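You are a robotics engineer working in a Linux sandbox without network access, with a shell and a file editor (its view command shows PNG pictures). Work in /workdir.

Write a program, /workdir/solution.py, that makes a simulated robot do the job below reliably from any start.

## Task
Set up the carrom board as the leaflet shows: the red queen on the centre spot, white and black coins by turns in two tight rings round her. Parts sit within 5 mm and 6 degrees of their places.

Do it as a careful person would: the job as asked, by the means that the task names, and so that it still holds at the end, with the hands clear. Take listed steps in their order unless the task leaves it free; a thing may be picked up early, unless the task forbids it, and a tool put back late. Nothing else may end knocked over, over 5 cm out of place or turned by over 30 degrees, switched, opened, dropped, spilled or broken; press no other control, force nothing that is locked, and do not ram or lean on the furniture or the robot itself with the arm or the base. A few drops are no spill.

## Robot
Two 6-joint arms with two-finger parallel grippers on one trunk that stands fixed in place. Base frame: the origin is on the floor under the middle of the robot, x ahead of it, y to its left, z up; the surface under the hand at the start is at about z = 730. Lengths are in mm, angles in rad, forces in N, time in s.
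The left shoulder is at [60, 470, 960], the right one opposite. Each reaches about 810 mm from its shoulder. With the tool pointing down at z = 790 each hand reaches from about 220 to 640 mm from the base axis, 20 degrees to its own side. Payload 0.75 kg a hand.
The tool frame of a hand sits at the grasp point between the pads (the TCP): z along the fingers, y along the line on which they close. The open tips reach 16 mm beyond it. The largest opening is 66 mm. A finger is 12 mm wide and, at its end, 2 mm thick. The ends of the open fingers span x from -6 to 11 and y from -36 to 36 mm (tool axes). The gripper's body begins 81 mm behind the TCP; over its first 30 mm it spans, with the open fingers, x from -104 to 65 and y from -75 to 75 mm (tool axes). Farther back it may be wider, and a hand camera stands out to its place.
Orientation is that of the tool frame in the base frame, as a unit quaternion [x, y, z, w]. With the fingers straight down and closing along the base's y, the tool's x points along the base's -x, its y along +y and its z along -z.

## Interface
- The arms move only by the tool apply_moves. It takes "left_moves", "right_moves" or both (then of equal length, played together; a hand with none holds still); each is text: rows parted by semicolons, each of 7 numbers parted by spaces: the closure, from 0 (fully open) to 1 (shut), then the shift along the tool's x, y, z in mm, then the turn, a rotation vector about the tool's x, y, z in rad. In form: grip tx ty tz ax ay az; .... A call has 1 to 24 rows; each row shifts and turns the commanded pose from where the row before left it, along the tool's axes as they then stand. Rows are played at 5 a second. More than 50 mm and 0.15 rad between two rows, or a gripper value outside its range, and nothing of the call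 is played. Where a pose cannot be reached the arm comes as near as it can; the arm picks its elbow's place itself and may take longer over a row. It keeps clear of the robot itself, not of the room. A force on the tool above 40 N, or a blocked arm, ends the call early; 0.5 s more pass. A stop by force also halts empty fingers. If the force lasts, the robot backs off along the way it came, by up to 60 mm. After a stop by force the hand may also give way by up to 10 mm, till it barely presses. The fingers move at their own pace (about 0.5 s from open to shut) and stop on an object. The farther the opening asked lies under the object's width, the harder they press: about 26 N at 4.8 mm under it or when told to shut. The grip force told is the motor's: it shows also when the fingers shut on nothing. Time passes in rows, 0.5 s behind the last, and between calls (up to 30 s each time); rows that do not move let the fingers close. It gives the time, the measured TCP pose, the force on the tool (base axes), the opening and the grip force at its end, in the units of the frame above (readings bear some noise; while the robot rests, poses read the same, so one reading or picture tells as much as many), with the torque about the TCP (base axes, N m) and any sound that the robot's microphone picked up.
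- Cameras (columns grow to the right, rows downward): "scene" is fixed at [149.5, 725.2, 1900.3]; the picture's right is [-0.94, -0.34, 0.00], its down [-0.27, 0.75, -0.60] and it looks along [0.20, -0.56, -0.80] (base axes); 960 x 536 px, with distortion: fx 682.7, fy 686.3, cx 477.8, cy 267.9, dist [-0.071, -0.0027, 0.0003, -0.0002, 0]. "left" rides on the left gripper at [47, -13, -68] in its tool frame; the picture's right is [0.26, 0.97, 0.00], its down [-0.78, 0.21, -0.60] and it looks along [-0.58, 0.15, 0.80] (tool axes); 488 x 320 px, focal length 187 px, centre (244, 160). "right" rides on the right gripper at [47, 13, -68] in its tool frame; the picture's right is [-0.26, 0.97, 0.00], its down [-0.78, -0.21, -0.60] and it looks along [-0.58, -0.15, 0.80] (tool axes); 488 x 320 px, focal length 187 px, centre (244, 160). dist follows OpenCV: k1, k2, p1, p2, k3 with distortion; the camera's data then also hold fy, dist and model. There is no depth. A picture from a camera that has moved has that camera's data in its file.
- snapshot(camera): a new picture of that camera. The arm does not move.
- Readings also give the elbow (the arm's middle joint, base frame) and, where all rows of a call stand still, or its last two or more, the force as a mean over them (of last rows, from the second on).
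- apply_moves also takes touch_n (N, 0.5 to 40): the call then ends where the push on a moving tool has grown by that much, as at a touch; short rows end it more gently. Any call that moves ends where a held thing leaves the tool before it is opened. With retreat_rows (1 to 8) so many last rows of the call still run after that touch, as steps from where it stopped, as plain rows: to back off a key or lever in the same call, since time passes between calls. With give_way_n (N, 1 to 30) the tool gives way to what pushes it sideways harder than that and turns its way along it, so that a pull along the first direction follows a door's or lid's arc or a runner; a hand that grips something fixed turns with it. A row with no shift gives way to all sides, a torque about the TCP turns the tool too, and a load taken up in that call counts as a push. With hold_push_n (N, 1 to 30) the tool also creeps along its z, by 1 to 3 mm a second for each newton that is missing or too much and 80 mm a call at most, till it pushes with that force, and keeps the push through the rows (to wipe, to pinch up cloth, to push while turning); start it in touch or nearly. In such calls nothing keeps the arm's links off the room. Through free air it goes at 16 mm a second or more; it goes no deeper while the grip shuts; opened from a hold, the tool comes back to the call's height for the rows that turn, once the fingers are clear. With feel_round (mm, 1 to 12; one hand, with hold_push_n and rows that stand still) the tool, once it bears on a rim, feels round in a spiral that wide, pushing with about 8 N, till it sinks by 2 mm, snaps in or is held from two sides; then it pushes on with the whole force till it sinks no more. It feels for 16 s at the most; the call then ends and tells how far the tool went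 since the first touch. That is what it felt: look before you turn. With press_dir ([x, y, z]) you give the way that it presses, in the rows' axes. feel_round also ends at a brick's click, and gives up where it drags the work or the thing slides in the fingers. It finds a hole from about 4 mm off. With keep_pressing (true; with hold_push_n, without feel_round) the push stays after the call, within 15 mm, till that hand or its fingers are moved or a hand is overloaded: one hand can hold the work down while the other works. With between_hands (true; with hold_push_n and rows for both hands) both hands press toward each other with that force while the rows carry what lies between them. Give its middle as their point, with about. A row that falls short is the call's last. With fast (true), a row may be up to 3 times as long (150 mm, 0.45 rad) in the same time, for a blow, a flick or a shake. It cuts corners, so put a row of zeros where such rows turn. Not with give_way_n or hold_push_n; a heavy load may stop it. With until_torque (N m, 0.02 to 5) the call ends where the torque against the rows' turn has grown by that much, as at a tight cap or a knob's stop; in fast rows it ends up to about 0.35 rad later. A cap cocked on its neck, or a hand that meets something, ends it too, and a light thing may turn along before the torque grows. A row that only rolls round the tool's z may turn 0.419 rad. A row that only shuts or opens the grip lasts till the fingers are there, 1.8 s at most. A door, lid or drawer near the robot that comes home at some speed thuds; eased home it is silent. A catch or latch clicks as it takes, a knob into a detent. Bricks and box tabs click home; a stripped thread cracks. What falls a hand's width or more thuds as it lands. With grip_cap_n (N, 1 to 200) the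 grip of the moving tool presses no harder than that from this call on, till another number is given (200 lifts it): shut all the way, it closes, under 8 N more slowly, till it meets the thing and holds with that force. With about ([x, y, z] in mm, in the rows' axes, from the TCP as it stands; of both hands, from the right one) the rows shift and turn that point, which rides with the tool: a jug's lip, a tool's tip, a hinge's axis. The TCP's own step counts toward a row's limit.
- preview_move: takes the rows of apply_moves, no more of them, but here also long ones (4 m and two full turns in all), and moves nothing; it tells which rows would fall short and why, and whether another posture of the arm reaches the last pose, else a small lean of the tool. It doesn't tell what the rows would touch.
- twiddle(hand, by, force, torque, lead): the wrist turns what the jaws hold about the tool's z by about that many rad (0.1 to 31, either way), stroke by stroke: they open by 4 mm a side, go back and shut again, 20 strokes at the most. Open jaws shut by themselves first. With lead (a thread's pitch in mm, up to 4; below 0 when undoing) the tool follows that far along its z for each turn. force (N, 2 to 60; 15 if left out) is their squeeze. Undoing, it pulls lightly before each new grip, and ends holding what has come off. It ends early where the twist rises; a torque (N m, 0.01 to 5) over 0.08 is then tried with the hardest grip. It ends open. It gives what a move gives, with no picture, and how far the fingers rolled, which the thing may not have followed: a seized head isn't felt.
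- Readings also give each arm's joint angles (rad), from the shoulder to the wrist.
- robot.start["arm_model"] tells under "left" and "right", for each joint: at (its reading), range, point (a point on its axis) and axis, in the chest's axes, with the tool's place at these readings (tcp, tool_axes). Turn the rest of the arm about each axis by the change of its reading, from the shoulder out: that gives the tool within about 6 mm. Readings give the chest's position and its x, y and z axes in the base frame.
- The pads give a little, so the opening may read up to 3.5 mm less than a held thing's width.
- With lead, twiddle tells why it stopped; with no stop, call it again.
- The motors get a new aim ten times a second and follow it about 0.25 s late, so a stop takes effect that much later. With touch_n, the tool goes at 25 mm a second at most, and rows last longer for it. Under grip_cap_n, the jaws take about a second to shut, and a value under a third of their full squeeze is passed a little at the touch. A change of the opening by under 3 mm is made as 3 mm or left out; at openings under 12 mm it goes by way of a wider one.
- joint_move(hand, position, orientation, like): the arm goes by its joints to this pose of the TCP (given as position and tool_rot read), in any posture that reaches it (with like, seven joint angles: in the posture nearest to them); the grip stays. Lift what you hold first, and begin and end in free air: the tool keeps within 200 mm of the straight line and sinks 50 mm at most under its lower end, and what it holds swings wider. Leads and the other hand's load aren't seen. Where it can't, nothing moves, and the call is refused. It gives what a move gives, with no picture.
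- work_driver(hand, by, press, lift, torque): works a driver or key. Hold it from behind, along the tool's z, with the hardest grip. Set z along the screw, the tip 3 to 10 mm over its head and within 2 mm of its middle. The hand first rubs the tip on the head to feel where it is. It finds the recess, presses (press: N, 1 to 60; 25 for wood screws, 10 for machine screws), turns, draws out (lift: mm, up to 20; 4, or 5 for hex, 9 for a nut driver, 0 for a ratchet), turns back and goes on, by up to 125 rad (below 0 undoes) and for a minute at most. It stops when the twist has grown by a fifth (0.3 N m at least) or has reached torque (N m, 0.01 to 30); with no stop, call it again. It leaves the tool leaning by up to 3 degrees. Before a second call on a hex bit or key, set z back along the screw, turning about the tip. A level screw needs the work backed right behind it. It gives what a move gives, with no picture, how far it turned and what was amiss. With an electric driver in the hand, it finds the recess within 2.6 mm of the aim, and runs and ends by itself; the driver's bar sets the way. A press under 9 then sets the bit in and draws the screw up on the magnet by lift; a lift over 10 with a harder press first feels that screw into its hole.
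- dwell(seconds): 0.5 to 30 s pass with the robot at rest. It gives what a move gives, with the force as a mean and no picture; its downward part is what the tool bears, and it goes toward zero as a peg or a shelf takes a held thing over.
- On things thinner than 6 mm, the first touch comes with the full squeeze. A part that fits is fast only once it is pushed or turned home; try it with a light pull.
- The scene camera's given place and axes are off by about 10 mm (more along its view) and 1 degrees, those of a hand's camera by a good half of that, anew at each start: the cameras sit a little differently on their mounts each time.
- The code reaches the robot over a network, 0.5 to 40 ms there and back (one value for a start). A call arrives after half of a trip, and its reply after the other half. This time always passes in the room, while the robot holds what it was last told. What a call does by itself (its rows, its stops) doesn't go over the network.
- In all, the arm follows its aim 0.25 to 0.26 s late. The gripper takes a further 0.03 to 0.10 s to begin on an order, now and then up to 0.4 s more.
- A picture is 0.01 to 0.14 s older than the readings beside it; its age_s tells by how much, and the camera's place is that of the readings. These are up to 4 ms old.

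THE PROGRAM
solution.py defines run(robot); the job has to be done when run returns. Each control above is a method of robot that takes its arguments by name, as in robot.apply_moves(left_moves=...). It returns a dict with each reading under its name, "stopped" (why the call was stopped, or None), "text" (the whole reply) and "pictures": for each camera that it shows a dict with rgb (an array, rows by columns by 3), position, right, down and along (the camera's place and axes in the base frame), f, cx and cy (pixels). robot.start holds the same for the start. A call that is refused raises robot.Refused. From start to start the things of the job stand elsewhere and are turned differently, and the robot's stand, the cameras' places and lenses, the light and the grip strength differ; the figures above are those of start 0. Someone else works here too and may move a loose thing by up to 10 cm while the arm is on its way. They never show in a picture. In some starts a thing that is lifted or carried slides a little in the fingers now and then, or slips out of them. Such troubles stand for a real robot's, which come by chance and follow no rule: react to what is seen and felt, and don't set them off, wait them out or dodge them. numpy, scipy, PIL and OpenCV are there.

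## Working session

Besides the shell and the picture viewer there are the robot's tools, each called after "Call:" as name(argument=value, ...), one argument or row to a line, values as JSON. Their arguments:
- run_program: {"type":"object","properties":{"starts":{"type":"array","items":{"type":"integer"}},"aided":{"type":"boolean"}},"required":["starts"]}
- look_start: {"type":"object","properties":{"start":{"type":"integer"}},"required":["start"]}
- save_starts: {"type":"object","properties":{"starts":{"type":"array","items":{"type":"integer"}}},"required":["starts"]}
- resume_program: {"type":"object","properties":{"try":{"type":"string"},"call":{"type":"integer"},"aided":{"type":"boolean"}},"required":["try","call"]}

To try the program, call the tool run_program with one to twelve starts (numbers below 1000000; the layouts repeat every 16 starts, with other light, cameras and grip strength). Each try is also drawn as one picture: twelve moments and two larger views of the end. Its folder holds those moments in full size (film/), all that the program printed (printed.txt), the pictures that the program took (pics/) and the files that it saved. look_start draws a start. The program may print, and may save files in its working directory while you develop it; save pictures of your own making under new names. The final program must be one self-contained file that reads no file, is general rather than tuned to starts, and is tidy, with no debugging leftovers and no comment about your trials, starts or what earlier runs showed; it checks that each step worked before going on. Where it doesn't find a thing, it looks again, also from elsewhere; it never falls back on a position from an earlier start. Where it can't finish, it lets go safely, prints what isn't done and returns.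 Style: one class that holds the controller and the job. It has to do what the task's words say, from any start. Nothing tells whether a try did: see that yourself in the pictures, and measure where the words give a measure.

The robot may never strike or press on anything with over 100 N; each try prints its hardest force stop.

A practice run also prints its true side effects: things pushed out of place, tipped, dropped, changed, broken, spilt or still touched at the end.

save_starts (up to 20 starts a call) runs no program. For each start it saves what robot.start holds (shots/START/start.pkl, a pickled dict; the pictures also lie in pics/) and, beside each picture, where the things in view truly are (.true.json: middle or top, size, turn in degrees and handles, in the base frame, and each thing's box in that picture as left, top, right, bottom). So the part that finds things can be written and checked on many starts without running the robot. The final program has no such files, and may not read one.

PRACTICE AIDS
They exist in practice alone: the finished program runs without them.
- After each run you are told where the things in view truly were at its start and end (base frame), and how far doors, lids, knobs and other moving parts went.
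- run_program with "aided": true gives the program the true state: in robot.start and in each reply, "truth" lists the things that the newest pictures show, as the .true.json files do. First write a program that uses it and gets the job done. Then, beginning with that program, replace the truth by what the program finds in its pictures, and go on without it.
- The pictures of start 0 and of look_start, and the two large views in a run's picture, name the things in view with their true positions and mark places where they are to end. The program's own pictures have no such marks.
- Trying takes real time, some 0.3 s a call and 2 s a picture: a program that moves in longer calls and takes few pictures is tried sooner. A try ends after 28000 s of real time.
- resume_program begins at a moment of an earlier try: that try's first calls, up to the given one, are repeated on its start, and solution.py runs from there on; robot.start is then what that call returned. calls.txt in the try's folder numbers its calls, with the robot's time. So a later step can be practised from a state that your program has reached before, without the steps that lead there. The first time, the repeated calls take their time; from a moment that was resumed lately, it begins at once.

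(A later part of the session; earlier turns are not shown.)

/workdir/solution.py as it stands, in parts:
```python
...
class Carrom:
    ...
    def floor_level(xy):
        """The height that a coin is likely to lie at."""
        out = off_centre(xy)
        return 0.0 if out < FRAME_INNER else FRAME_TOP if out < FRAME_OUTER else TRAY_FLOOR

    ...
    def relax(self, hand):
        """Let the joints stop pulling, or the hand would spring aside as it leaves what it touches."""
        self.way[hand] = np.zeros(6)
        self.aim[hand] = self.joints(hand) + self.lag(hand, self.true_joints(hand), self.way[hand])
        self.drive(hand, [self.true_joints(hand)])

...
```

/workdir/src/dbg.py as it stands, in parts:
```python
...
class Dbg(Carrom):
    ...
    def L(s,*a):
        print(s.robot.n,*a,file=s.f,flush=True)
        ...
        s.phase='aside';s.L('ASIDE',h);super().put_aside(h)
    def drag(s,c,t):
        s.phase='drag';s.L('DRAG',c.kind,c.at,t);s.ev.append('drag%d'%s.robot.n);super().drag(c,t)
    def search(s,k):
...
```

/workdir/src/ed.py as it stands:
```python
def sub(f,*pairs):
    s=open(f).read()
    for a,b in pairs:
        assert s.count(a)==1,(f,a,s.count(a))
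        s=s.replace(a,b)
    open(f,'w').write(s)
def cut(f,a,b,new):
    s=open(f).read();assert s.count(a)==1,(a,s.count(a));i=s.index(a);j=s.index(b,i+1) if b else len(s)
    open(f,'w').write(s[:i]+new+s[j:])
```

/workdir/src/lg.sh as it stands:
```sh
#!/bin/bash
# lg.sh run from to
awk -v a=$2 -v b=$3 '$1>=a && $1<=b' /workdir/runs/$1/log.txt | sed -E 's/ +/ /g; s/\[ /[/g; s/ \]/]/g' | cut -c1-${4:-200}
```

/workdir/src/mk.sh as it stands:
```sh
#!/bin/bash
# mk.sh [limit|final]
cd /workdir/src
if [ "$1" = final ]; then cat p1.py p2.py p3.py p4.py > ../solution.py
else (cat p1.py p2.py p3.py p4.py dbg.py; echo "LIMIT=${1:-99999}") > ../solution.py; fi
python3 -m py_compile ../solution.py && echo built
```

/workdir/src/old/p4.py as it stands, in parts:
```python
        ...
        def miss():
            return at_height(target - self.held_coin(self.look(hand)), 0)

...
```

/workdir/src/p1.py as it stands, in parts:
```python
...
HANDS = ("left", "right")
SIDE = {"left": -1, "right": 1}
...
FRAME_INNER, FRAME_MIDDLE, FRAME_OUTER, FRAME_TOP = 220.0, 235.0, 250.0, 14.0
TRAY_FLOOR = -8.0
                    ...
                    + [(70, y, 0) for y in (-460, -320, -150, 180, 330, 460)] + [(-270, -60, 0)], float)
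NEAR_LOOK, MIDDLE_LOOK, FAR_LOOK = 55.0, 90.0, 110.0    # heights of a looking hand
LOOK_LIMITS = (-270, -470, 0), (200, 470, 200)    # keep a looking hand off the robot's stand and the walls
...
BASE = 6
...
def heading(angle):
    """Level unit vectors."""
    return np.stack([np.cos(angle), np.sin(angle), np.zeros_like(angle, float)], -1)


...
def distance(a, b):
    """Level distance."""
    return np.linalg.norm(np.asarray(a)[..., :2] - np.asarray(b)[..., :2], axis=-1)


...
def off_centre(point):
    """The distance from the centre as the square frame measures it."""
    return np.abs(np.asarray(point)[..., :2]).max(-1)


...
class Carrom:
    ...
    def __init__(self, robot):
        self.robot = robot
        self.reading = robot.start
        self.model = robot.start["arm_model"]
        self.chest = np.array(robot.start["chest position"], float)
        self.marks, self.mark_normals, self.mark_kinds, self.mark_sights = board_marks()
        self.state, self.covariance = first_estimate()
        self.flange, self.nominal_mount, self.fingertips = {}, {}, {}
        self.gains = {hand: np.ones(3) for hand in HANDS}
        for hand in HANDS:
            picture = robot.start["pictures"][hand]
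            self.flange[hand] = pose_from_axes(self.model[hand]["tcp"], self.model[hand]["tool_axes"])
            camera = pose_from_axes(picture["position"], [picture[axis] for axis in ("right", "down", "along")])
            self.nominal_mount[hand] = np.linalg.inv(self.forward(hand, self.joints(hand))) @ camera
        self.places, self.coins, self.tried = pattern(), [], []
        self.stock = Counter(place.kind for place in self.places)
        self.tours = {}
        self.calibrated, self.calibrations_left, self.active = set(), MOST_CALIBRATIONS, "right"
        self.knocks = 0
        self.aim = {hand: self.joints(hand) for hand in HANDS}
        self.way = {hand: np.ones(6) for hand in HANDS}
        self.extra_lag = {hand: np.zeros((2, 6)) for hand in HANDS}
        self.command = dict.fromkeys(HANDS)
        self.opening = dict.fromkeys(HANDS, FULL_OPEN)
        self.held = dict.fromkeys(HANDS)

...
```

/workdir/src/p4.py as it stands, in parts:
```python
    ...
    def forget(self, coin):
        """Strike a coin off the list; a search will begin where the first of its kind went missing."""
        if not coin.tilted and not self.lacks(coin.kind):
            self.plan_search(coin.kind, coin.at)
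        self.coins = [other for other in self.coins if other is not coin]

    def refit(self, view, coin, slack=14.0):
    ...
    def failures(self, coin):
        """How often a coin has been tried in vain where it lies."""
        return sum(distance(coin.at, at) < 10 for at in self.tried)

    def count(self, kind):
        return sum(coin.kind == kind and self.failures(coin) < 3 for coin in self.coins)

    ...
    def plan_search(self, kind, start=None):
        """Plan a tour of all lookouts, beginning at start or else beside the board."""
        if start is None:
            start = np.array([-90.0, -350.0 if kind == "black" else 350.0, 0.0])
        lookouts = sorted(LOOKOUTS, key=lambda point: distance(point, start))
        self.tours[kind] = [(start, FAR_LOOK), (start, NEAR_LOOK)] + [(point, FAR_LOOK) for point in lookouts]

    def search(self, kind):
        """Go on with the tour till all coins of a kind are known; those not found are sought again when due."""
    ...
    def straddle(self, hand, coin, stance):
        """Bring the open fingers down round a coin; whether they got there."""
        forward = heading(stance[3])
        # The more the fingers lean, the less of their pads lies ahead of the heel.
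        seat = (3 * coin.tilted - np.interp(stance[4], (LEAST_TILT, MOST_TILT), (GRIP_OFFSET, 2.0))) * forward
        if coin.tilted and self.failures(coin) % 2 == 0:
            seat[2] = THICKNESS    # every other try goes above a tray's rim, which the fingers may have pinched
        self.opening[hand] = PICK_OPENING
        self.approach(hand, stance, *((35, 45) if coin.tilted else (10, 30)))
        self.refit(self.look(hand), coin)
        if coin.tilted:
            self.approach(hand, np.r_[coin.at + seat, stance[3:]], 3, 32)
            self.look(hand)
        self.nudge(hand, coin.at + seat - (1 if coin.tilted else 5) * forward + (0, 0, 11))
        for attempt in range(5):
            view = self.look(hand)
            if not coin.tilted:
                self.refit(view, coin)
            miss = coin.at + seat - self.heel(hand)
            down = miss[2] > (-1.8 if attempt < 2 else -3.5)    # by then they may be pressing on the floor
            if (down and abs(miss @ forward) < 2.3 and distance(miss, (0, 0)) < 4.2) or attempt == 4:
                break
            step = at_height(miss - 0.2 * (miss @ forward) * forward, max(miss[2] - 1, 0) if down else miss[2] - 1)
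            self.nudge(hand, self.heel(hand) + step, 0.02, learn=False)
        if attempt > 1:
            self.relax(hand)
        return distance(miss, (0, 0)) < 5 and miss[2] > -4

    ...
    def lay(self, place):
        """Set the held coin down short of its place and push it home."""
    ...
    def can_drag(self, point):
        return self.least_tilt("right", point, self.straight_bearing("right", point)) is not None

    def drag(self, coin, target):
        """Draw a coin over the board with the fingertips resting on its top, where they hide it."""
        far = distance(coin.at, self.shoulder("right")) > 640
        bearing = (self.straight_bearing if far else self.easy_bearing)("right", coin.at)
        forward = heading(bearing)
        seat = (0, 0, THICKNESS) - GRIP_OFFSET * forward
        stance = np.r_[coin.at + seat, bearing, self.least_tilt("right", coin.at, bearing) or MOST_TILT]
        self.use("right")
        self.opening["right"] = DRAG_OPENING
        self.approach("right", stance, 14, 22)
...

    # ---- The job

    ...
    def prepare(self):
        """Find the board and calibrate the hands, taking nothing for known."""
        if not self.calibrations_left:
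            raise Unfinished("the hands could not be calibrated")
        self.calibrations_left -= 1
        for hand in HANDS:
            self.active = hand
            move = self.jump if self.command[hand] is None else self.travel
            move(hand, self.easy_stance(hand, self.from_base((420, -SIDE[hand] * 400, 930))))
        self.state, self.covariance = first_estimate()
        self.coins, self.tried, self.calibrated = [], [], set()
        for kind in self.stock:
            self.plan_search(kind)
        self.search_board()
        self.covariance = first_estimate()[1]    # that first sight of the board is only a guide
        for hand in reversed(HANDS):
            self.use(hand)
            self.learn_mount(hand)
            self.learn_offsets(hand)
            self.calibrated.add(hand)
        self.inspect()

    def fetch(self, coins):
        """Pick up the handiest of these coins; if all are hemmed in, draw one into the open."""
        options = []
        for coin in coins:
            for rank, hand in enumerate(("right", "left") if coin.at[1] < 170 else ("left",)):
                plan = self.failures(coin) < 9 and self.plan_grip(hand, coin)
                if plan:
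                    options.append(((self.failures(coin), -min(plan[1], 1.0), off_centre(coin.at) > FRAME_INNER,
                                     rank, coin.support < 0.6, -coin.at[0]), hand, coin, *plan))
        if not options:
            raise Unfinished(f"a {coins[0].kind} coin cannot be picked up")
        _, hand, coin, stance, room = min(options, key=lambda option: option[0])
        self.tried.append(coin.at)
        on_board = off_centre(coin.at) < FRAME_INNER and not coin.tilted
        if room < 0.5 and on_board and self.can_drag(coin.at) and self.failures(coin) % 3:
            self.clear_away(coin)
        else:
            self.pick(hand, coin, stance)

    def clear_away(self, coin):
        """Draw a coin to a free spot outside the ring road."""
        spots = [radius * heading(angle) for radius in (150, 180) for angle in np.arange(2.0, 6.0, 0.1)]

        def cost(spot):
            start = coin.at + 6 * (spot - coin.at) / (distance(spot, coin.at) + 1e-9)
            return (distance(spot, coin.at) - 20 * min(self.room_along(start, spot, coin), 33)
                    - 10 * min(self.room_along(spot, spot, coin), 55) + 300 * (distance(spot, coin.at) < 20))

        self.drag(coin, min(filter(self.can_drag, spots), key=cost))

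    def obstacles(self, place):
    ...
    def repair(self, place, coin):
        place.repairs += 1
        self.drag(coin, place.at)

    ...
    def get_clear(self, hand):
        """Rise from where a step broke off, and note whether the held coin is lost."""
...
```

```bash
cd /workdir/src && grep -E "PICK|opening . 0.0|SEARCH|STOP" ../runs/042_start253/log.txt | awk '$1>980' | sed -E 's/ +/ /g; s/the right arm: stopped in//; s/\(right hand.*limit//' | cut -c1-90 | head -24; ./lg.sh 042_start253 993 1002 130
```

```text
994 PICK right black [-193.4 -429.4 -12.9] [ 84.1 18.9] t 1226.9 664
1002 STOP  row 3  at 40 [-190.6 -439.4 -3.5]
1009 PICK right black [-191.9 -428.8 -12.8] [ 47.6 18.9] t 1250.4 675
1015 STOP  row 4  at 40 [-194.6 -435.9 -3.1]
1022 SEARCH black 7 23 [(array([ -68.4, -266.7, -16.7]), 110.0)]
1026 PICK right black [-153. -267.4 -18.1] [ 76.9 18.9] t 1278.0 688
1036 opening r 0.0 28.7 25.0
1051 PICK right black [-191.3 -428.2 -12.4] [ 47.8 18.9] t 1306.2 703
1057 STOP  row 4  at 40 [-192.8 -435.8 -3.6]
1064 PICK right black [-190.7 -428.9 -12.2] [ 84.3 18.9] t 1329.0 713
1074 STOP  row 3  at 40 [-185.8 -439.5 -2.9]
1081 PICK right black [-190.6 -428.1 -12.6] [ 47.8 18.9] t 1353.6 724
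1089 STOP  row 3  at 40 [-189.2 -437.2 -5.1]
1096 PICK right black [-190.9 -427.5 -12.9] [ 47.9 18.9] t 1377.0 735
1102 STOP  row 5  at 40 [-191.5 -434.4 -3.4]
993 drive r 5 goal [-13.2 -21.2 90.] err [1. 1.2 -1.6] dq [149 -84 -56 -87 18 210] lag [5 -48 -14 -7 1 4]
994 look 1 heel [-12.1 -19.9 89.2] [59.7 19.] corr [0.1 0.1 0.8]
994 seen w-14.6,28.0,0(1.0) w61.9,0.8,0(1.0) w-31.4,53.0,0(0.9) r0.0,0.6,0(0.9) w-15.3,-26.0,0(0.8) w31.9,-0.2,0(0.7) b46.1,-26.9,
994 STATE w1.3 b0.7 b0.4 b2.3 w0.9 w0.7 w1.1 w1.6 r0.6 b0.3 b0.5 b0.6 b1.1 w0.7 w1.0 w0.6 - - - | loose bw
994 PICK right black [-193.4 -429.4 -12.9] [84.1 18.9] t 1226.9 664
996 drive r 32 goal [-195. -444.8 17.1] err [-0.7 -1.6 -0.2] dq [-1067 -433 1130 370 -294 -1853] lag [8 2 3 10 -13 -3]
997 look 0 heel [-195.7 -446.5 16.9] [82.4 17.8] corr [0. 0. 0.]
997 coin [-192.1 -429.8 -11.3] rel [17. -1.4 -28.2] sup 0.69
998 drive r 4 goal [-193.2 -440.2 -0.3] err [2.8 -1.9 2.5] dq [24 77 -36 0 0 0] lag [9 8 -12 3 -8 -3]
999 look 0 heel [-190.4 -442.1 2.2] [83.2 18.3] corr [0. 0. 0.]
999 coin [-191.3 -430.3 -10.8] rel [11.6 2.3 -13.] sup 0.73
1000 drive r 3 goal [-192. -437. -11.8] err [1.7 -2.9 8.3] dq [14 57 -21 0 0 0] lag [15 28 -10 5 -18 -3]
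1001 look 0 heel [-190.3 -439.9 -3.5] [83.7 18.6] corr [0. 0. 0.]
1001 coin [-190.8 -430.3 -11.2] rel [9.6 1.6 -7.7] sup 0.72
1002 STOP the right arm: stopped in row 3 (right hand): the force on the tool passed its limit at 40 [-190.6 -439.4 -3.5]
1002 RECOVER
```

```bash
cd /workdir/src && python3 pic.py 042_start253 mo 997 999 1001 1012 1014 1020; cp ../tmp/a.png ../tmp/b.png; grep -E "look|SEARCH|PICK" ../runs/042_start254/log.txt | awk '$1>=924 && $1<=1064' | sed -E 's/ +/ /g' | awk '{gsub(/[\[\]]/," ")} /look/ {if (($5+140)^2+($6-200)^2<130^2) printf "%s(%d,%d,%d) ",$1,$5,$6,$7}'; echo;  grep -E "look|SEARCH|PICK" ../runs/042_start264/log.txt | awk '$1>=960' | sed -E 's/ +/ /g' | awk '{gsub(/[\[\]]/," ")} /look/ {if (($5+172)^2+($6+275)^2<130^2) printf "%s(%d,%d,%d) ",$1,$5,$6,$7}'; grep -E "PICK|RECOVER|SEARCH" ../runs/042_start264/log.txt | awk '$1>=355 && $1<520' | sed -E 's/ +/ /g' | cut -c1-80
```

```text
938(-136,105,8) 942(-137,108,35) 945(-141,78,28) 947(-137,80,9) 949(-135,84,0) 1029(-69,223,107) 1033(-180,227,109) 
1089(-107,-362,114) 1091(-111,-365,56) 1093(-77,-335,113) 1095(-194,-339,110) 1107(-186,-152,106) 370 RECOVER
375 SEARCH black 7 23 [(array([-143.4, 83.7, 0. ]), 110.0)]
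379 PICK right black [-143.8 91.1 0. ] [ 73.4 18.9] up t 486.5 265
397 RECOVER
402 SEARCH black 7 23 [(array([-141.8, 82.5, 0. ]), 110.0)]
406 PICK right black [-150.3 85. 0. ] [ 73.5 18.9] up t 516.2 281
424 RECOVER
429 SEARCH black 7 23 [(array([-142.4, 81.3, 0. ]), 110.0)]
433 PICK right black [-148.3 83.1 0. ] [ 73.2 18.9] up t 545.6 297
451 RECOVER
456 SEARCH black 7 23 [(array([-141.7, 82.1, 0. ]), 110.0)]
460 PICK right black [-149. 85.8 0. ] [ 73.4 18.9] up t 575.3 315
478 RECOVER
483 SEARCH black 7 23 [(array([-140.3, 82. , 0. ]), 110.0)]
487 PICK right black [-195.2 80.9 0. ] [ 145.4 18.9] up t 604.8 333
505 PICK right black [-142.1 86.6 -0.1] [ 72.9 18.9] t 629.1 345
```

View /workdir/tmp/b.png

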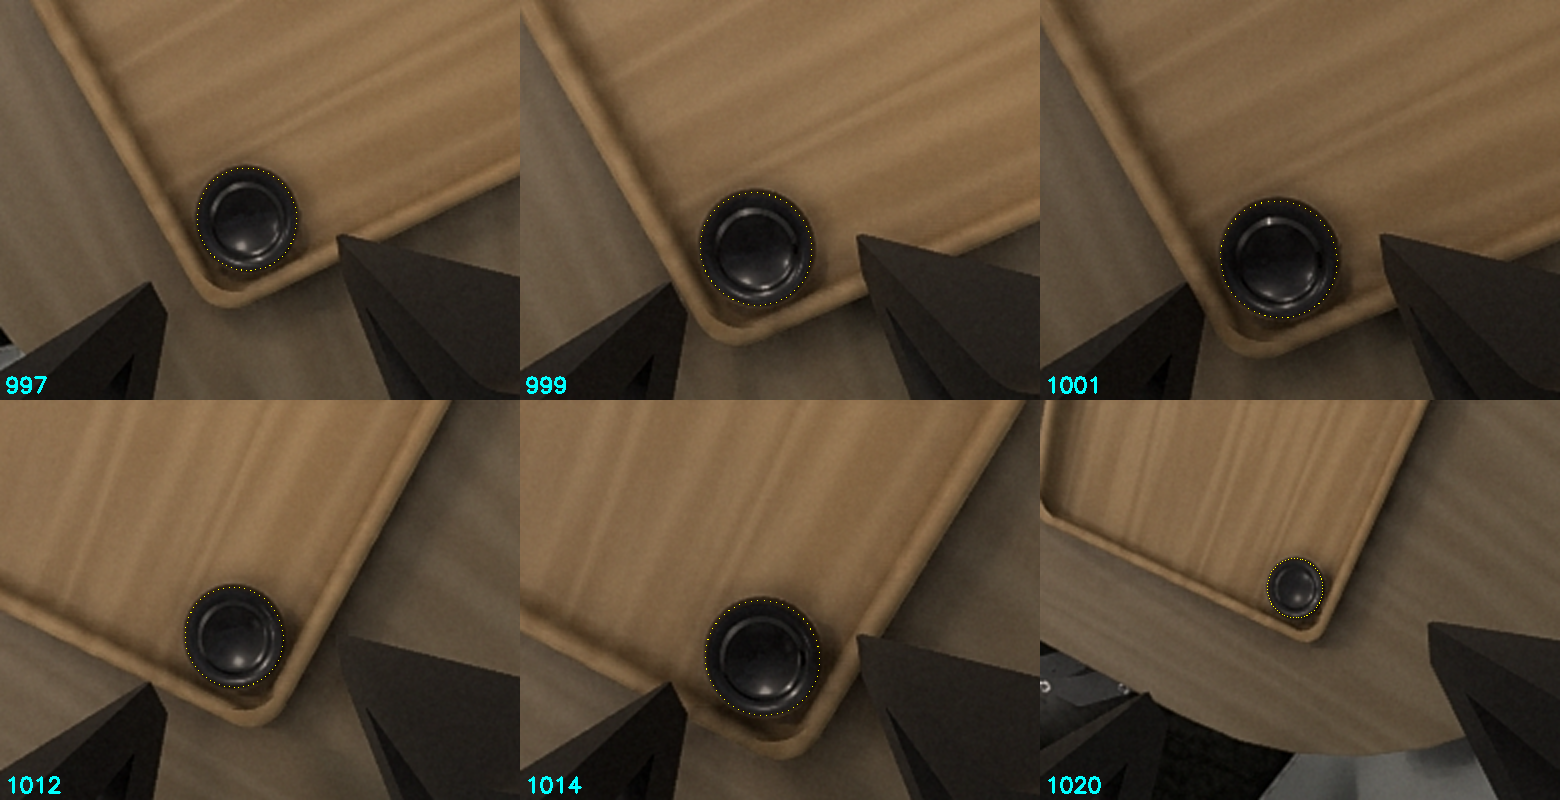

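```bash
cd /workdir/src && python3 pic.py 042_start254 mo 1029 1033 ; cp ../tmp/a.png ../tmp/b.png; python3 pic.py 042_start264 mo 1093 1095 1107; cp ../tmp/a.png ../tmp/c.png; grep -E "PICK|opening . 0.0" ../runs/042_start256/log.txt | awk '$1>930' | sed -E 's/ +/ /g' | cut -c1-70 | head -12; python3 pic.py 042_start256 mo 960-970 985-987; python3 - <<'E'
import cv2,numpy as np
I=[cv2.imread('/workdir/tmp/%s.png'%k) for k in 'bca'];W=max(i.shape[1] for i in I)
cv2.imwrite('/workdir/tmp/d.png',np.vstack([np.pad(i,((0,0),(0,W-i.shape[1]),(0,0))) for i in I])[:1600])
E
```

```text
939 PICK left white [-223.7 393.5 -7.5] [-92.1 18.9] t 1204.7 644
958 PICK left white [-224.4 402.2 -9.2] [-67.9 18.9] t 1226.2 655
969 opening l 0.0 0.0 21.2
975 PICK left white [-221.8 395.4 -9.9] [-91.6 18.9] t 1248.7 666
994 PICK left white [-221.9 394.3 -9.7] [-91.7 18.9] t 1269.2 677
1002 opening l 0.0 34.6 29.0
1008 PICK left white [-217.3 393. -9.9] [-91.4 18.9] t 1292.0 688
1025 PICK left white [-216.8 392. -9. ] [-64. 18.9] t 1310.9 697
1036 opening l 0.0 0.0 21.3
1042 PICK left white [-195.9 386.3 -8.9] [-90.1 18.9] t 1332.9 708
1061 PICK left white [-195.7 384.9 -10.2] [-90.3 18.9] t 1353.0 719
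1080 PICK left white [-195.6 383.8 -9.3] [-53.8 18.9] t 1373.3 729
```

View /workdir/tmp/d.png

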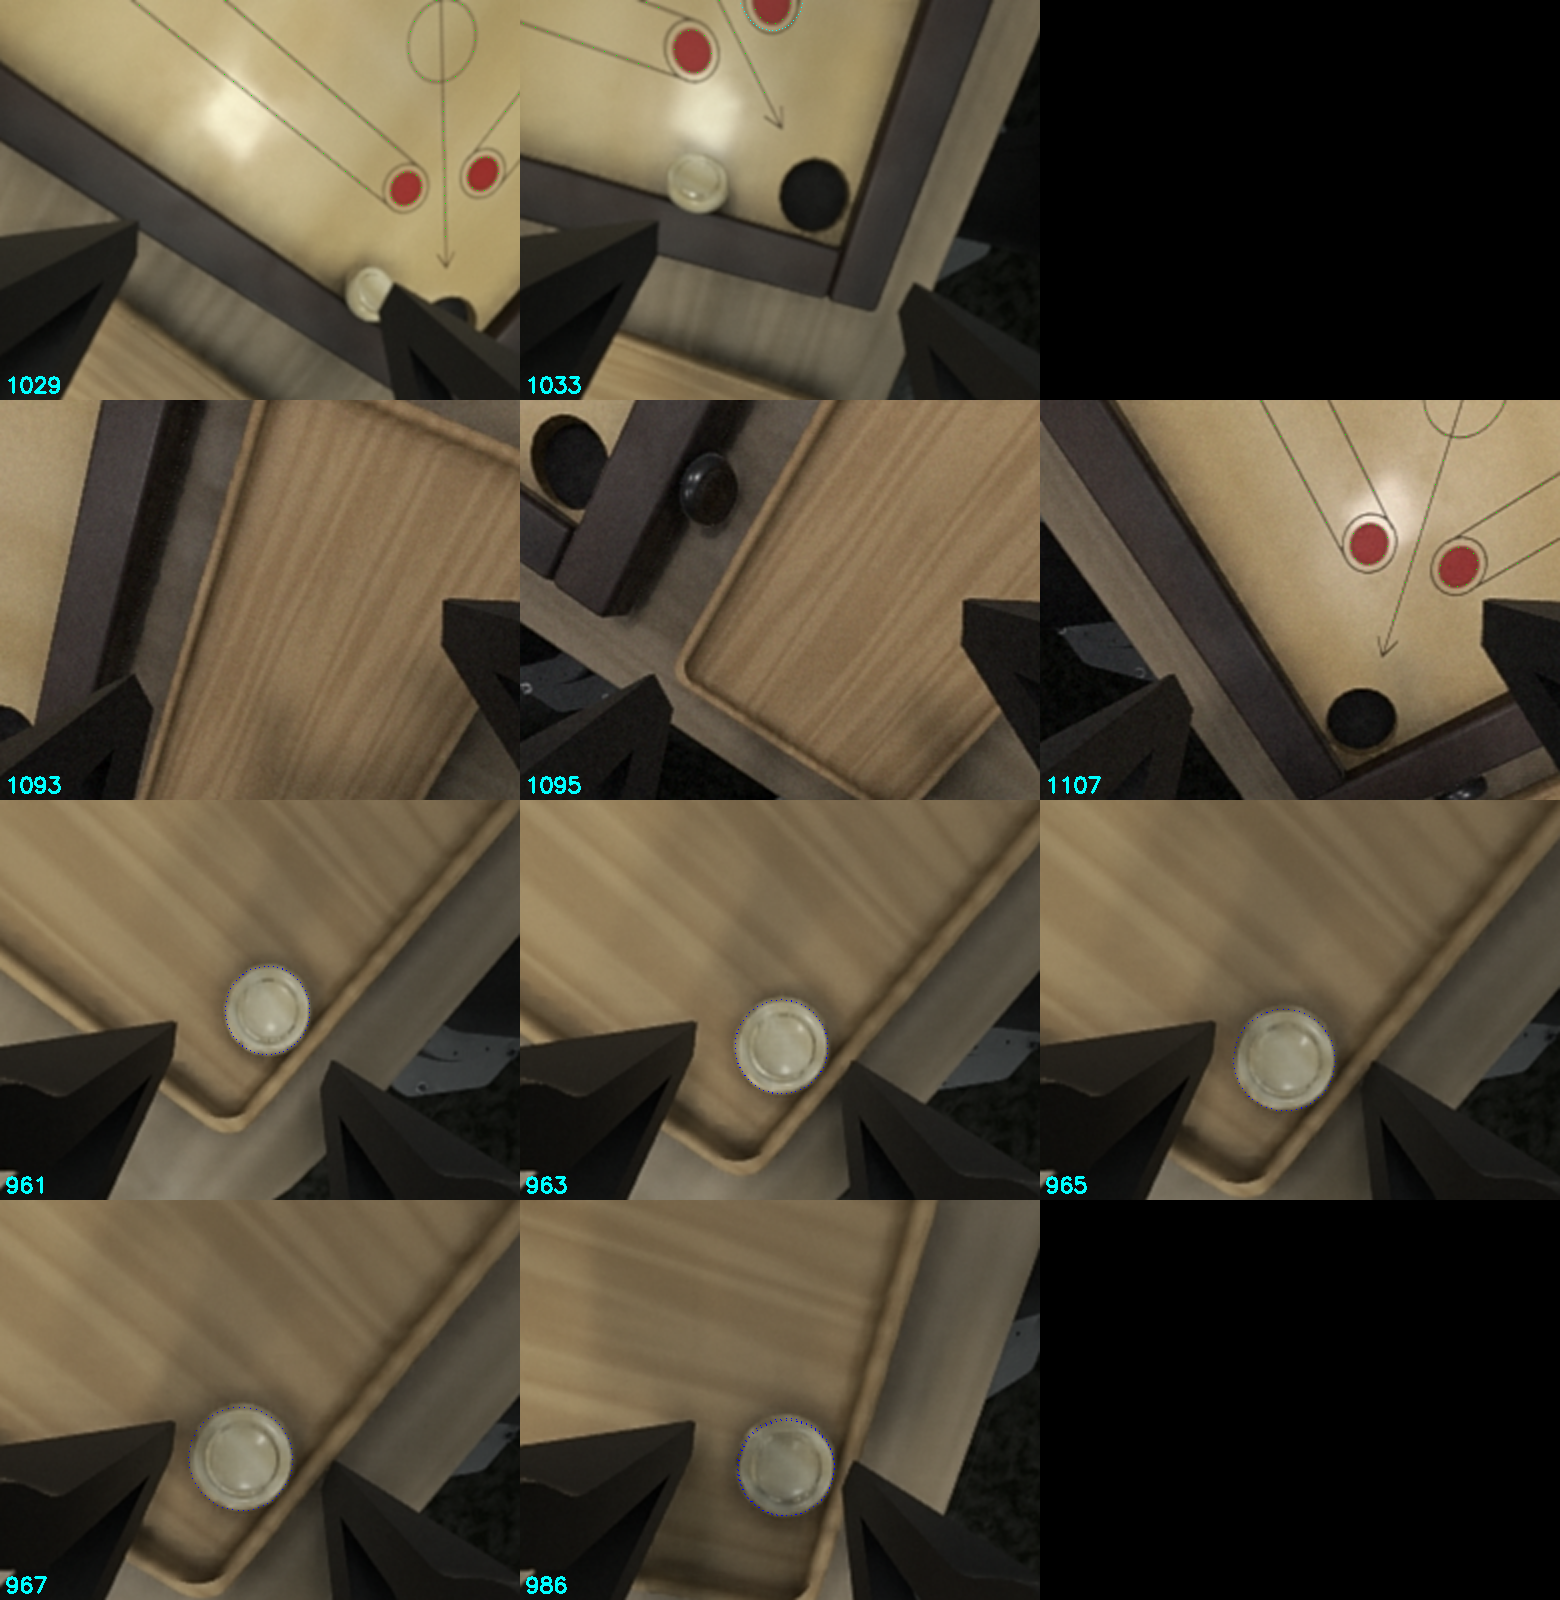

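```bash
cd /workdir/src && cat > t55.py <<'E'
import re,glob,numpy as np,collections
D=collections.defaultdict(list)
for f in glob.glob('/workdir/runs/03[5679]_*/log.txt'):
    seq=None
    for l in open(f):
        if ' PICK ' in l: seq=[] if ' up ' not in l else None
        elif seq is not None and ' coin ' in l:
            seq.append([float(x) for x in re.search(r'rel \[(.*?)\]',l).group(1).split()])
        elif seq is not None and 'opening' in l:
            w=float(l.split()[4])
            if 24<w<31.5:
                for k,s in enumerate(seq[2:]): D[k].append(s[2])
            seq=None
        elif 'RECOVER' in l: seq=None
for k,v in D.items(): print(k,len(v),np.sort(v)[:8],np.percentile(v,[1,10,50,90]).round(1))
E
python3 t55.py
```

```text
0 1027 [-11.1  -4.4  -4.1  -3.5  -2.9  -2.8  -2.8  -2.7] [-2.6 -1.4  0.1  1.8]
1 127 [-11.2  -4.7  -4.   -3.   -2.5  -2.5  -2.5  -2.4] [-4.5 -2.2  0.4  2. ]
2 22 [-5.8 -3.7 -3.1 -2.8 -2.5 -2.5 -2.5 -2.5] [-5.4 -3.1 -2.2 -1.3]
3 18 [-3.7 -2.9 -2.8 -2.5 -2.4 -2.4 -2.3 -2.1] [-3.6 -2.8 -2.  -1.1]
```

```bash
cd /workdir/src && cp p4.py old/p4_042.py && cp p1.py old/p1_042.py && python3 - <<'E'
from ed import sub,cut
sub('p1.py',("NEAR_LOOK, MIDDLE_LOOK","""FRAME_LOOKOUTS = np.array([(x, -235, 0) for x in range(100, -201, -60)] + [(-235, y, 0) for y in range(-150, 151, 60)]
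                          + [(x, 235, 0) for x in range(-200, 101, 60)], float)
NEAR_LOOK, MIDDLE_LOOK"""),
("""        self.tours = {}
""","""        self.tours, self.vacated = {}, []
"""))
sub('p4.py',
("""            self.plan_search(coin.kind, coin.at)
        self.coins =""","""            self.plan_search(coin.kind, coin.at)
        self.vacated.append(coin.at)
        self.coins ="""),
("""        \"\"\"Plan a tour of all lookouts, beginning at start or else beside the board.\"\"\"
""","""        \"\"\"Plan a tour of the lookouts, from start or else from beside the board, then close along the frame.\"\"\"
"""),
("""        self.tours[kind] = [(start, FAR_LOOK), (start, NEAR_LOOK)] + [(point, FAR_LOOK) for point in lookouts]
""","""        self.tours[kind] = ([(start, FAR_LOOK), (start, NEAR_LOOK)] + [(point, FAR_LOOK) for point in lookouts]
                            + [(point, NEAR_LOOK) for point in FRAME_LOOKOUTS[::1 if start[1] < 0 else -1]])
"""),
("""            if (down and abs(miss @ forward) < 2.3 and distance(miss, (0, 0)) < 4.2) or attempt == 4:
""","""            blocked = attempt > 0 and miss[2] < -5.5
            if (down and abs(miss @ forward) < 2.3 and distance(miss, (0, 0)) < 4.2) or blocked or attempt == 4:
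"""),
("        if attempt > 1:\n            self.relax(hand)","        if attempt > 1 or blocked:\n            self.relax(hand)"),
("""        on_board = off_centre(coin.at) < FRAME_INNER and not coin.tilted
        if room < 0.5 and on_board and self.can_drag(coin.at) and self.failures(coin) % 3:
            self.clear_away(coin)
""","""        level = None if coin.tilted else self.floor_level(coin.at)
        if level == 0 and room < 0.5 and self.can_drag(coin.at) and self.failures(coin) % 3:
            self.clear_away(coin)
        elif level == TRAY_FLOOR and self.failures(coin) % 3 == 0:
            self.draw_from_rim(hand, coin)
"""),
("""        self.drag(coin, min(filter(self.can_drag, spots), key=cost))
""","""        self.drag("right", coin, min(filter(self.can_drag, spots), key=cost))

    def draw_from_rim(self, hand, coin):
        \"\"\"Draw a coin towards the middle of its tray, which is known from where coins lie or lay.\"\"\"
        spots = [at for at in self.vacated + [other.at for other in self.coins]
                 if self.floor_level(at) == TRAY_FLOOR and at[1] * coin.at[1] >= 0]
        x, y, _ = np.mean(spots, 0) - coin.at
        self.drag(hand, coin, coin.at + 30 * heading(np.arctan2(y, x)))
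"""),
("        self.drag(coin, place.at)","        self.drag(\"right\", coin, place.at)"),
("""        self.coins, self.tried, self.calibrated = [], [], set()""","""        self.coins, self.tried, self.vacated, self.calibrated = [], [], [], set()"""))
s=open('p4.py').read()
a=s.index("    def drag(self");b=s.index("    # ---- The job")
body=s[a:b].replace('"right"','hand').replace("def drag(self, coin, target)","def drag(self, hand, coin, target)").replace("Draw a coin over the board with","Draw a coin along with")
open('p4.py','w').write(s[:a]+body+s[b:])
sub('dbg.py',("def drag(s,c,t):","def drag(s,h,c,t):"),("super().drag(c,t)","super().drag(h,c,t)"))
E
sed -n '/def drag/,/# ---- The job/p' p4.py; awk 'length>120' p[1-4].py
cat > x_rim.py <<'E'

class Exp(Dbg):
    """push coins of each tray to rims and corners"""
    def set_up(s):
        s.prepare()
        for k in ('black','white','red'):
            if s.count(k)<s.stock[k]: s.search(k)
        rng=np.random.default_rng(int(abs(s.state[BASE,3])*1000))
        for hand in HANDS:
            C=[c for c in s.coins if c.at[1]*SIDE[hand]<0]
            mid=np.mean([c.at for c in C],0)
            C.sort(key=lambda c:c.at[0])
            for c in C[:2]+[C[4],C[5],C[-1]]:
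                d=c.at-mid
                t=c.at+np.array([np.sign(d[0])*(16 if abs(d[0])>70 else 0),np.sign(d[1])*rng.uniform(14,26),0])
                try: s.drag(hand,c,t)
                except Interrupted as e: print(e);s.get_clear(hand)
        s.L('DROPPED');print('dropped at call',s.robot.n);s.ev=[]
        super().set_up()
Dbg=Exp
E
./mk.sh 2500 && cat x_rim.py >> ../solution.py
```

```text
    def drag(self, hand, coin, target):
        """Draw a coin along with the fingertips resting on its top, where they hide it."""
        far = distance(coin.at, self.shoulder(hand)) > 640
        bearing = (self.straight_bearing if far else self.easy_bearing)(hand, coin.at)
        forward = heading(bearing)
        seat = (0, 0, THICKNESS) - GRIP_OFFSET * forward
        stance = np.r_[coin.at + seat, bearing, self.least_tilt(hand, coin.at, bearing) or MOST_TILT]
        self.use(hand)
        self.opening[hand] = DRAG_OPENING
        self.approach(hand, stance, 14, 22)
        self.refit(self.look(hand), coin)
        if distance(coin.at, target) < GOOD_ENOUGH:
            return
        for short, height in ((3, 8), (0.5, 4), (0, -3)):
            self.nudge(hand, coin.at + seat - short * forward + (0, 0, height), 0.02, learn=False)
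            self.look(hand)
        seat = self.heel(hand) - coin.at
        for _ in range(14):
            left = distance(coin.at, target)
            if left < 0.8:
                break
            step = (target - coin.at) * min(0.9, 25 / left)
            height = min(seat[2], THICKNESS - 1) - min(0.3 + 0.15 * left, 4.0)
            self.nudge(hand, at_height(self.heel(hand) + step, coin.at[2] + height),
                       np.clip(left / 600, 0.005, 0.03), learn=False)
            self.look(hand)
            coin.at = at_height(self.heel(hand) - seat, coin.at[2])
        self.relax(hand)
        self.withdraw(hand, 0, 30)
        if distance(coin.at, (0, 0)) > 90:
            self.look_over(coin.at, MIDDLE_LOOK)
        self.inspect()

    # ---- The job
built
```

Call:
run_program(
  starts=[253,256,265,267],
)

```text
start 253: the program ran to its end; ended at 1139 s after 995 calls; force stops 0; side effects: none; picture: runs/043_start253/film.png
truly, at the start (base frame, mm): carrom board middle [538.0, -97.0, 744.0], turned -90.0 degrees; red queen middle [541.0, 298.0, 740.0], turned -9.0 degrees; white carrom coin middle [333.0, 267.0, 740.0], turned -9.0 degrees; white carrom coin middle [383.0, 263.0, 740.0], turned -9.0 degrees; white carrom coin middle [435.0, 254.0, 740.0], turned -9.0 degrees; white carrom coin middle [482.0, 249.0, 740.0], turned -9.0 degrees; white carrom coin middle [535.0, 238.0, 740.0], turned -9.0 degrees; white carrom coin middle [343.0, 327.0, 740.0], turned -9.0 degrees; white carrom coin middle [395.0, 320.0, 740.0], turned -9.0 degrees; white carrom coin middle [442.0, 311.0, 740.0], turned -9.0 degrees; white carrom coin middle [493.0, 306.0, 740.0], turned -9.0 degrees; black carrom coin middle [357.0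, -496.0, 740.0], turned 5.0 degrees; black carrom coin middle [411.0, -489.0, 740.0], turned 5.0 degrees; black carrom coin middle [461.0, -485.0, 740.0], turned 5.0 degrees; black carrom coin middle [508.0, -478.0, 740.0], turned 5.0 degrees; black carrom coin middle [558.0, -476.0, 740.0], turned 5.0 degrees
truly, at the end (base frame, mm): carrom board middle [540.0, -95.0, 744.0], turned -90.0 degrees; red queen middle [541.0, -95.0, 748.0], turned -54.0 degrees; white carrom coin middle [510.0, -148.0, 748.0], turned -19.0 degrees; white carrom coin middle [571.0, -149.0, 748.0], turned -24.0 degrees; white carrom coin middle [525.0, -122.0, 748.0], turned -36.0 degrees; white carrom coin middle [509.0, -42.0, 748.0], turned -22.0 degrees; white carrom coin middle [571.0, -41.0, 748.0], turned -45.0 degrees; white carrom coin middle [525.0, -68.0, 748.0], turned -22.0 degrees; white carrom coin middle [479.0, -95.0, 748.0], turned -27.0 degrees; white carrom coin middle [571.0, -94.0, 748.0], turned -40.0 degrees; white carrom coin middle [601.0, -95.0, 748.0], turned -44.0 degrees; black carrom coin middle [555.0, -121.0, 748.0], turned 9.0 degrees; black carrom coin middle [494.0, -68.0, 748.0], turned 11.0 degrees; black carrom coin middle [556.0, -68.0, 748.0], turned 21.0 degrees; black carrom coin middle [540.0, -41.0, 748.0], turned 22.0 degrees; black carrom coin middle [587.0, -68.0, 748.0], turned 31.0 degrees
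dropped at call 382
The board is set up; no coin is more than 1.2 mm off.
calls 995 real 644 err w0.4 b1.1 b0.4 b0.6 w0.5 w0.2 w1.1 w0.3 r1.2 b0.6 b0.9 b0.5 b0.4 w0.6 w0.2 w0.6 b0.8 b1.2 w0.7 | 0

start 256: the program ran to its end; ended at 1127 s after 935 calls; force stops 0; side effects: none; picture: runs/043_start256/film.png
truly, at the start (base frame, mm): carrom board middle [539.0, -110.0, 744.0], turned -90.0 degrees; red queen middle [526.0, 281.0, 740.0], turned -3.0 degrees; white carrom coin middle [322.0, 228.0, 740.0], turned -3.0 degrees; white carrom coin middle [372.0, 230.0, 740.0], turned -3.0 degrees; white carrom coin middle [425.0, 226.0, 740.0], turned -3.0 degrees; white carrom coin middle [472.0, 226.0, 740.0], turned -3.0 degrees; white carrom coin middle [526.0, 220.0, 740.0], turned -3.0 degrees; white carrom coin middle [326.0, 289.0, 740.0], turned -3.0 degrees; white carrom coin middle [378.0, 287.0, 740.0], turned -3.0 degrees; white carrom coin middle [426.0, 283.0, 740.0], turned -3.0 degrees; white carrom coin middle [477.0, 283.0, 740.0], turned -3.0 degrees; black carrom coin middle [331.0, -532.0, 740.0], turned 6.0 degrees; black carrom coin middle [384.0, -524.0, 740.0], turned 6.0 degrees; black carrom coin middle [434.0, -518.0, 740.0], turned 6.0 degrees; black carrom coin middle [482.0, -511.0, 740.0], turned 6.0 degrees; black carrom coin middle [531.0, -507.0, 740.0], turned 6.0 degrees
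truly, at the end (base frame, mm): carrom board middle [540.0, -109.0, 744.0], turned -90.0 degrees; red queen middle [540.0, -110.0, 748.0], turned -44.0 degrees; white carrom coin middle [572.0, -163.0, 748.0], turned -11.0 degrees; white carrom coin middle [525.0, -136.0, 748.0], turned -21.0 degrees; white carrom coin middle [510.0, -57.0, 748.0], turned -25.0 degrees; white carrom coin middle [603.0, -109.0, 748.0], turned -56.0 degrees; white carrom coin middle [571.0, -56.0, 748.0], turned -42.0 degrees; white carrom coin middle [480.0, -110.0, 748.0], turned -16.0 degrees; white carrom coin middle [524.0, -83.0, 748.0], turned -20.0 degrees; white carrom coin middle [571.0, -110.0, 748.0], turned -43.0 degrees; white carrom coin middle [509.0, -163.0, 748.0], turned -37.0 degrees; black carrom coin middle [494.0, -137.0, 748.0], turned 3.0 degrees; black carrom coin middle [494.0, -83.0, 748.0], turned 22.0 degrees; black carrom coin middle [556.0, -83.0, 748.0], turned 25.0 degrees; black carrom coin middle [540.0, -56.0, 748.0], turned 24.0 degrees; black carrom coin middle [586.0, -82.0, 748.0], turned 35.0 degrees
dropped at call 317
The board is set up; no coin is more than 1.6 mm off.
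calls 935 real 616 err w0.2 b0.7 b0.4 b0.8 w1.1 w0.6 w0.5 w0.8 r0.6 b1.4 b0.8 b0.3 b0.4 w0.3 w1.1 w1.6 b0.6 b1.3 w0.4 | 0

start 265: the program ran to its end; ended at 1258 s after 1059 calls; force stops 0; side effects: none; picture: runs/043_start265/film.png
truly, at the start (base frame, mm): carrom board middle [638.0, -97.0, 744.0], turned -90.0 degrees; red queen middle [665.0, 313.0, 740.0], turned -12.0 degrees; white carrom coin middle [455.0, 295.0, 740.0], turned -12.0 degrees; white carrom coin middle [505.0, 288.0, 740.0], turned -12.0 degrees; white carrom coin middle [556.0, 275.0, 740.0], turned -12.0 degrees; white carrom coin middle [603.0, 267.0, 740.0], turned -12.0 degrees; white carrom coin middle [654.0, 253.0, 740.0], turned -12.0 degrees; white carrom coin middle [469.0, 355.0, 740.0], turned -12.0 degrees; white carrom coin middle [519.0, 343.0, 740.0], turned -12.0 degrees; white carrom coin middle [566.0, 332.0, 740.0], turned -12.0 degrees; white carrom coin middle [617.0, 324.0, 740.0], turned -12.0 degrees; black carrom coin middle [452.0, -516.0, 740.0], turned 8.0 degrees; black carrom coin middle [506.0, -506.0, 740.0], turned 8.0 degrees; black carrom coin middle [555.0, -498.0, 740.0], turned 8.0 degrees; black carrom coin middle [602.0, -489.0, 740.0], turned 8.0 degrees; black carrom coin middle [652.0, -484.0, 740.0], turned 8.0 degrees
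truly, at the end (base frame, mm): carrom board middle [640.0, -95.0, 744.0], turned -90.0 degrees; red queen middle [641.0, -96.0, 748.0], turned -43.0 degrees; white carrom coin middle [609.0, -149.0, 748.0], turned -18.0 degrees; white carrom coin middle [577.0, -96.0, 748.0], turned -23.0 degrees; white carrom coin middle [625.0, -69.0, 748.0], turned -40.0 degrees; white carrom coin middle [609.0, -42.0, 748.0], turned -41.0 degrees; white carrom coin middle [670.0, -42.0, 748.0], turned -62.0 degrees; white carrom coin middle [672.0, -147.0, 748.0], turned -20.0 degrees; white carrom coin middle [625.0, -122.0, 748.0], turned -31.0 degrees; white carrom coin middle [671.0, -95.0, 748.0], turned -49.0 degrees; white carrom coin middle [701.0, -95.0, 748.0], turned -66.0 degrees; black carrom coin middle [610.0, -96.0, 748.0], turned 25.0 degrees; black carrom coin middle [593.0, -70.0, 748.0], turned 26.0 degrees; black carrom coin middle [657.0, -68.0, 748.0], turned 28.0 degrees; black carrom coin middle [640.0, -42.0, 748.0], turned 32.0 degrees; black carrom coin middle [687.0, -69.0, 748.0], turned 40.0 degrees
dropped at call 338
The board is set up; no coin is more than 2.4 mm off.
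calls 1059 real 705 err w1.0 b1.5 b0.7 b2.2 w0.4 w0.5 w0.9 w0.7 r0.9 b2.2 b1.3 b0.8 b1.0 w1.2 w0.9 w2.4 b0.3 b0.6 w0.3 | 0

start 267: the program ran to its end; ended at 1257 s after 1098 calls; force stops 0; side effects: none; picture: runs/043_start267/film.png
truly, at the start (base frame, mm): carrom board middle [538.0, -147.0, 744.0], turned -90.0 degrees; red queen middle [532.0, 255.0, 740.0], turned -8.0 degrees; white carrom coin middle [324.0, 219.0, 740.0], turned -8.0 degrees; white carrom coin middle [374.0, 217.0, 740.0], turned -8.0 degrees; white carrom coin middle [427.0, 208.0, 740.0], turned -8.0 degrees; white carrom coin middle [474.0, 204.0, 740.0], turned -8.0 degrees; white carrom coin middle [527.0, 194.0, 740.0], turned -8.0 degrees; white carrom coin middle [333.0, 280.0, 740.0], turned -8.0 degrees; white carrom coin middle [385.0, 273.0, 740.0], turned -8.0 degrees; white carrom coin middle [432.0, 266.0, 740.0], turned -8.0 degrees; white carrom coin middle [484.0, 262.0, 740.0], turned -8.0 degrees; black carrom coin middle [339.0, -553.0, 740.0], turned 1.0 degrees; black carrom coin middle [394.0, -550.0, 740.0], turned 1.0 degrees; black carrom coin middle [444.0, -549.0, 740.0], turned 1.0 degrees; black carrom coin middle [492.0, -546.0, 740.0], turned 1.0 degrees; black carrom coin middle [541.0, -547.0, 740.0], turned 1.0 degrees
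truly, at the end (base frame, mm): carrom board middle [538.0, -147.0, 744.0], turned -90.0 degrees; red queen middle [538.0, -147.0, 748.0], turned -45.0 degrees; white carrom coin middle [507.0, -201.0, 748.0], turned -11.0 degrees; white carrom coin middle [477.0, -147.0, 748.0], turned -22.0 degrees; white carrom coin middle [523.0, -121.0, 748.0], turned -28.0 degrees; white carrom coin middle [508.0, -94.0, 748.0], turned -8.0 degrees; white carrom coin middle [568.0, -93.0, 748.0], turned -40.0 degrees; white carrom coin middle [569.0, -201.0, 748.0], turned -9.0 degrees; white carrom coin middle [523.0, -173.0, 748.0], turned -28.0 degrees; white carrom coin middle [569.0, -147.0, 748.0], turned -24.0 degrees; white carrom coin middle [600.0, -147.0, 748.0], turned -39.0 degrees; black carrom coin middle [537.0, -200.0, 748.0], turned 18.0 degrees; black carrom coin middle [508.0, -147.0, 748.0], turned 19.0 degrees; black carrom coin middle [493.0, -121.0, 748.0], turned 24.0 degrees; black carrom coin middle [554.0, -121.0, 748.0], turned 36.0 degrees; black carrom coin middle [584.0, -120.0, 748.0], turned 38.0 degrees
dropped at call 366
Beginning anew: the fingers did not get down round a red coin.
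Beginning anew: the fingers did not get down round a red coin.
Beginning anew: the fingers did not get down round a black coin.
Beginning anew: the fingers did not get down round a black coin.
The board is set up; no coin is more than 2.1 mm off.
calls 1098 real 706 err w0.8 b1.0 b0.5 b0.2 w0.4 w0.0 w0.2 w0.5 r0.5 b2.1 b0.9 b0.1 b0.6 w1.1 w0.5 w0.9 b1.6 b1.2 w0.6 | recover639 recover652 drag657 recover978 recover991 drag996 6
```

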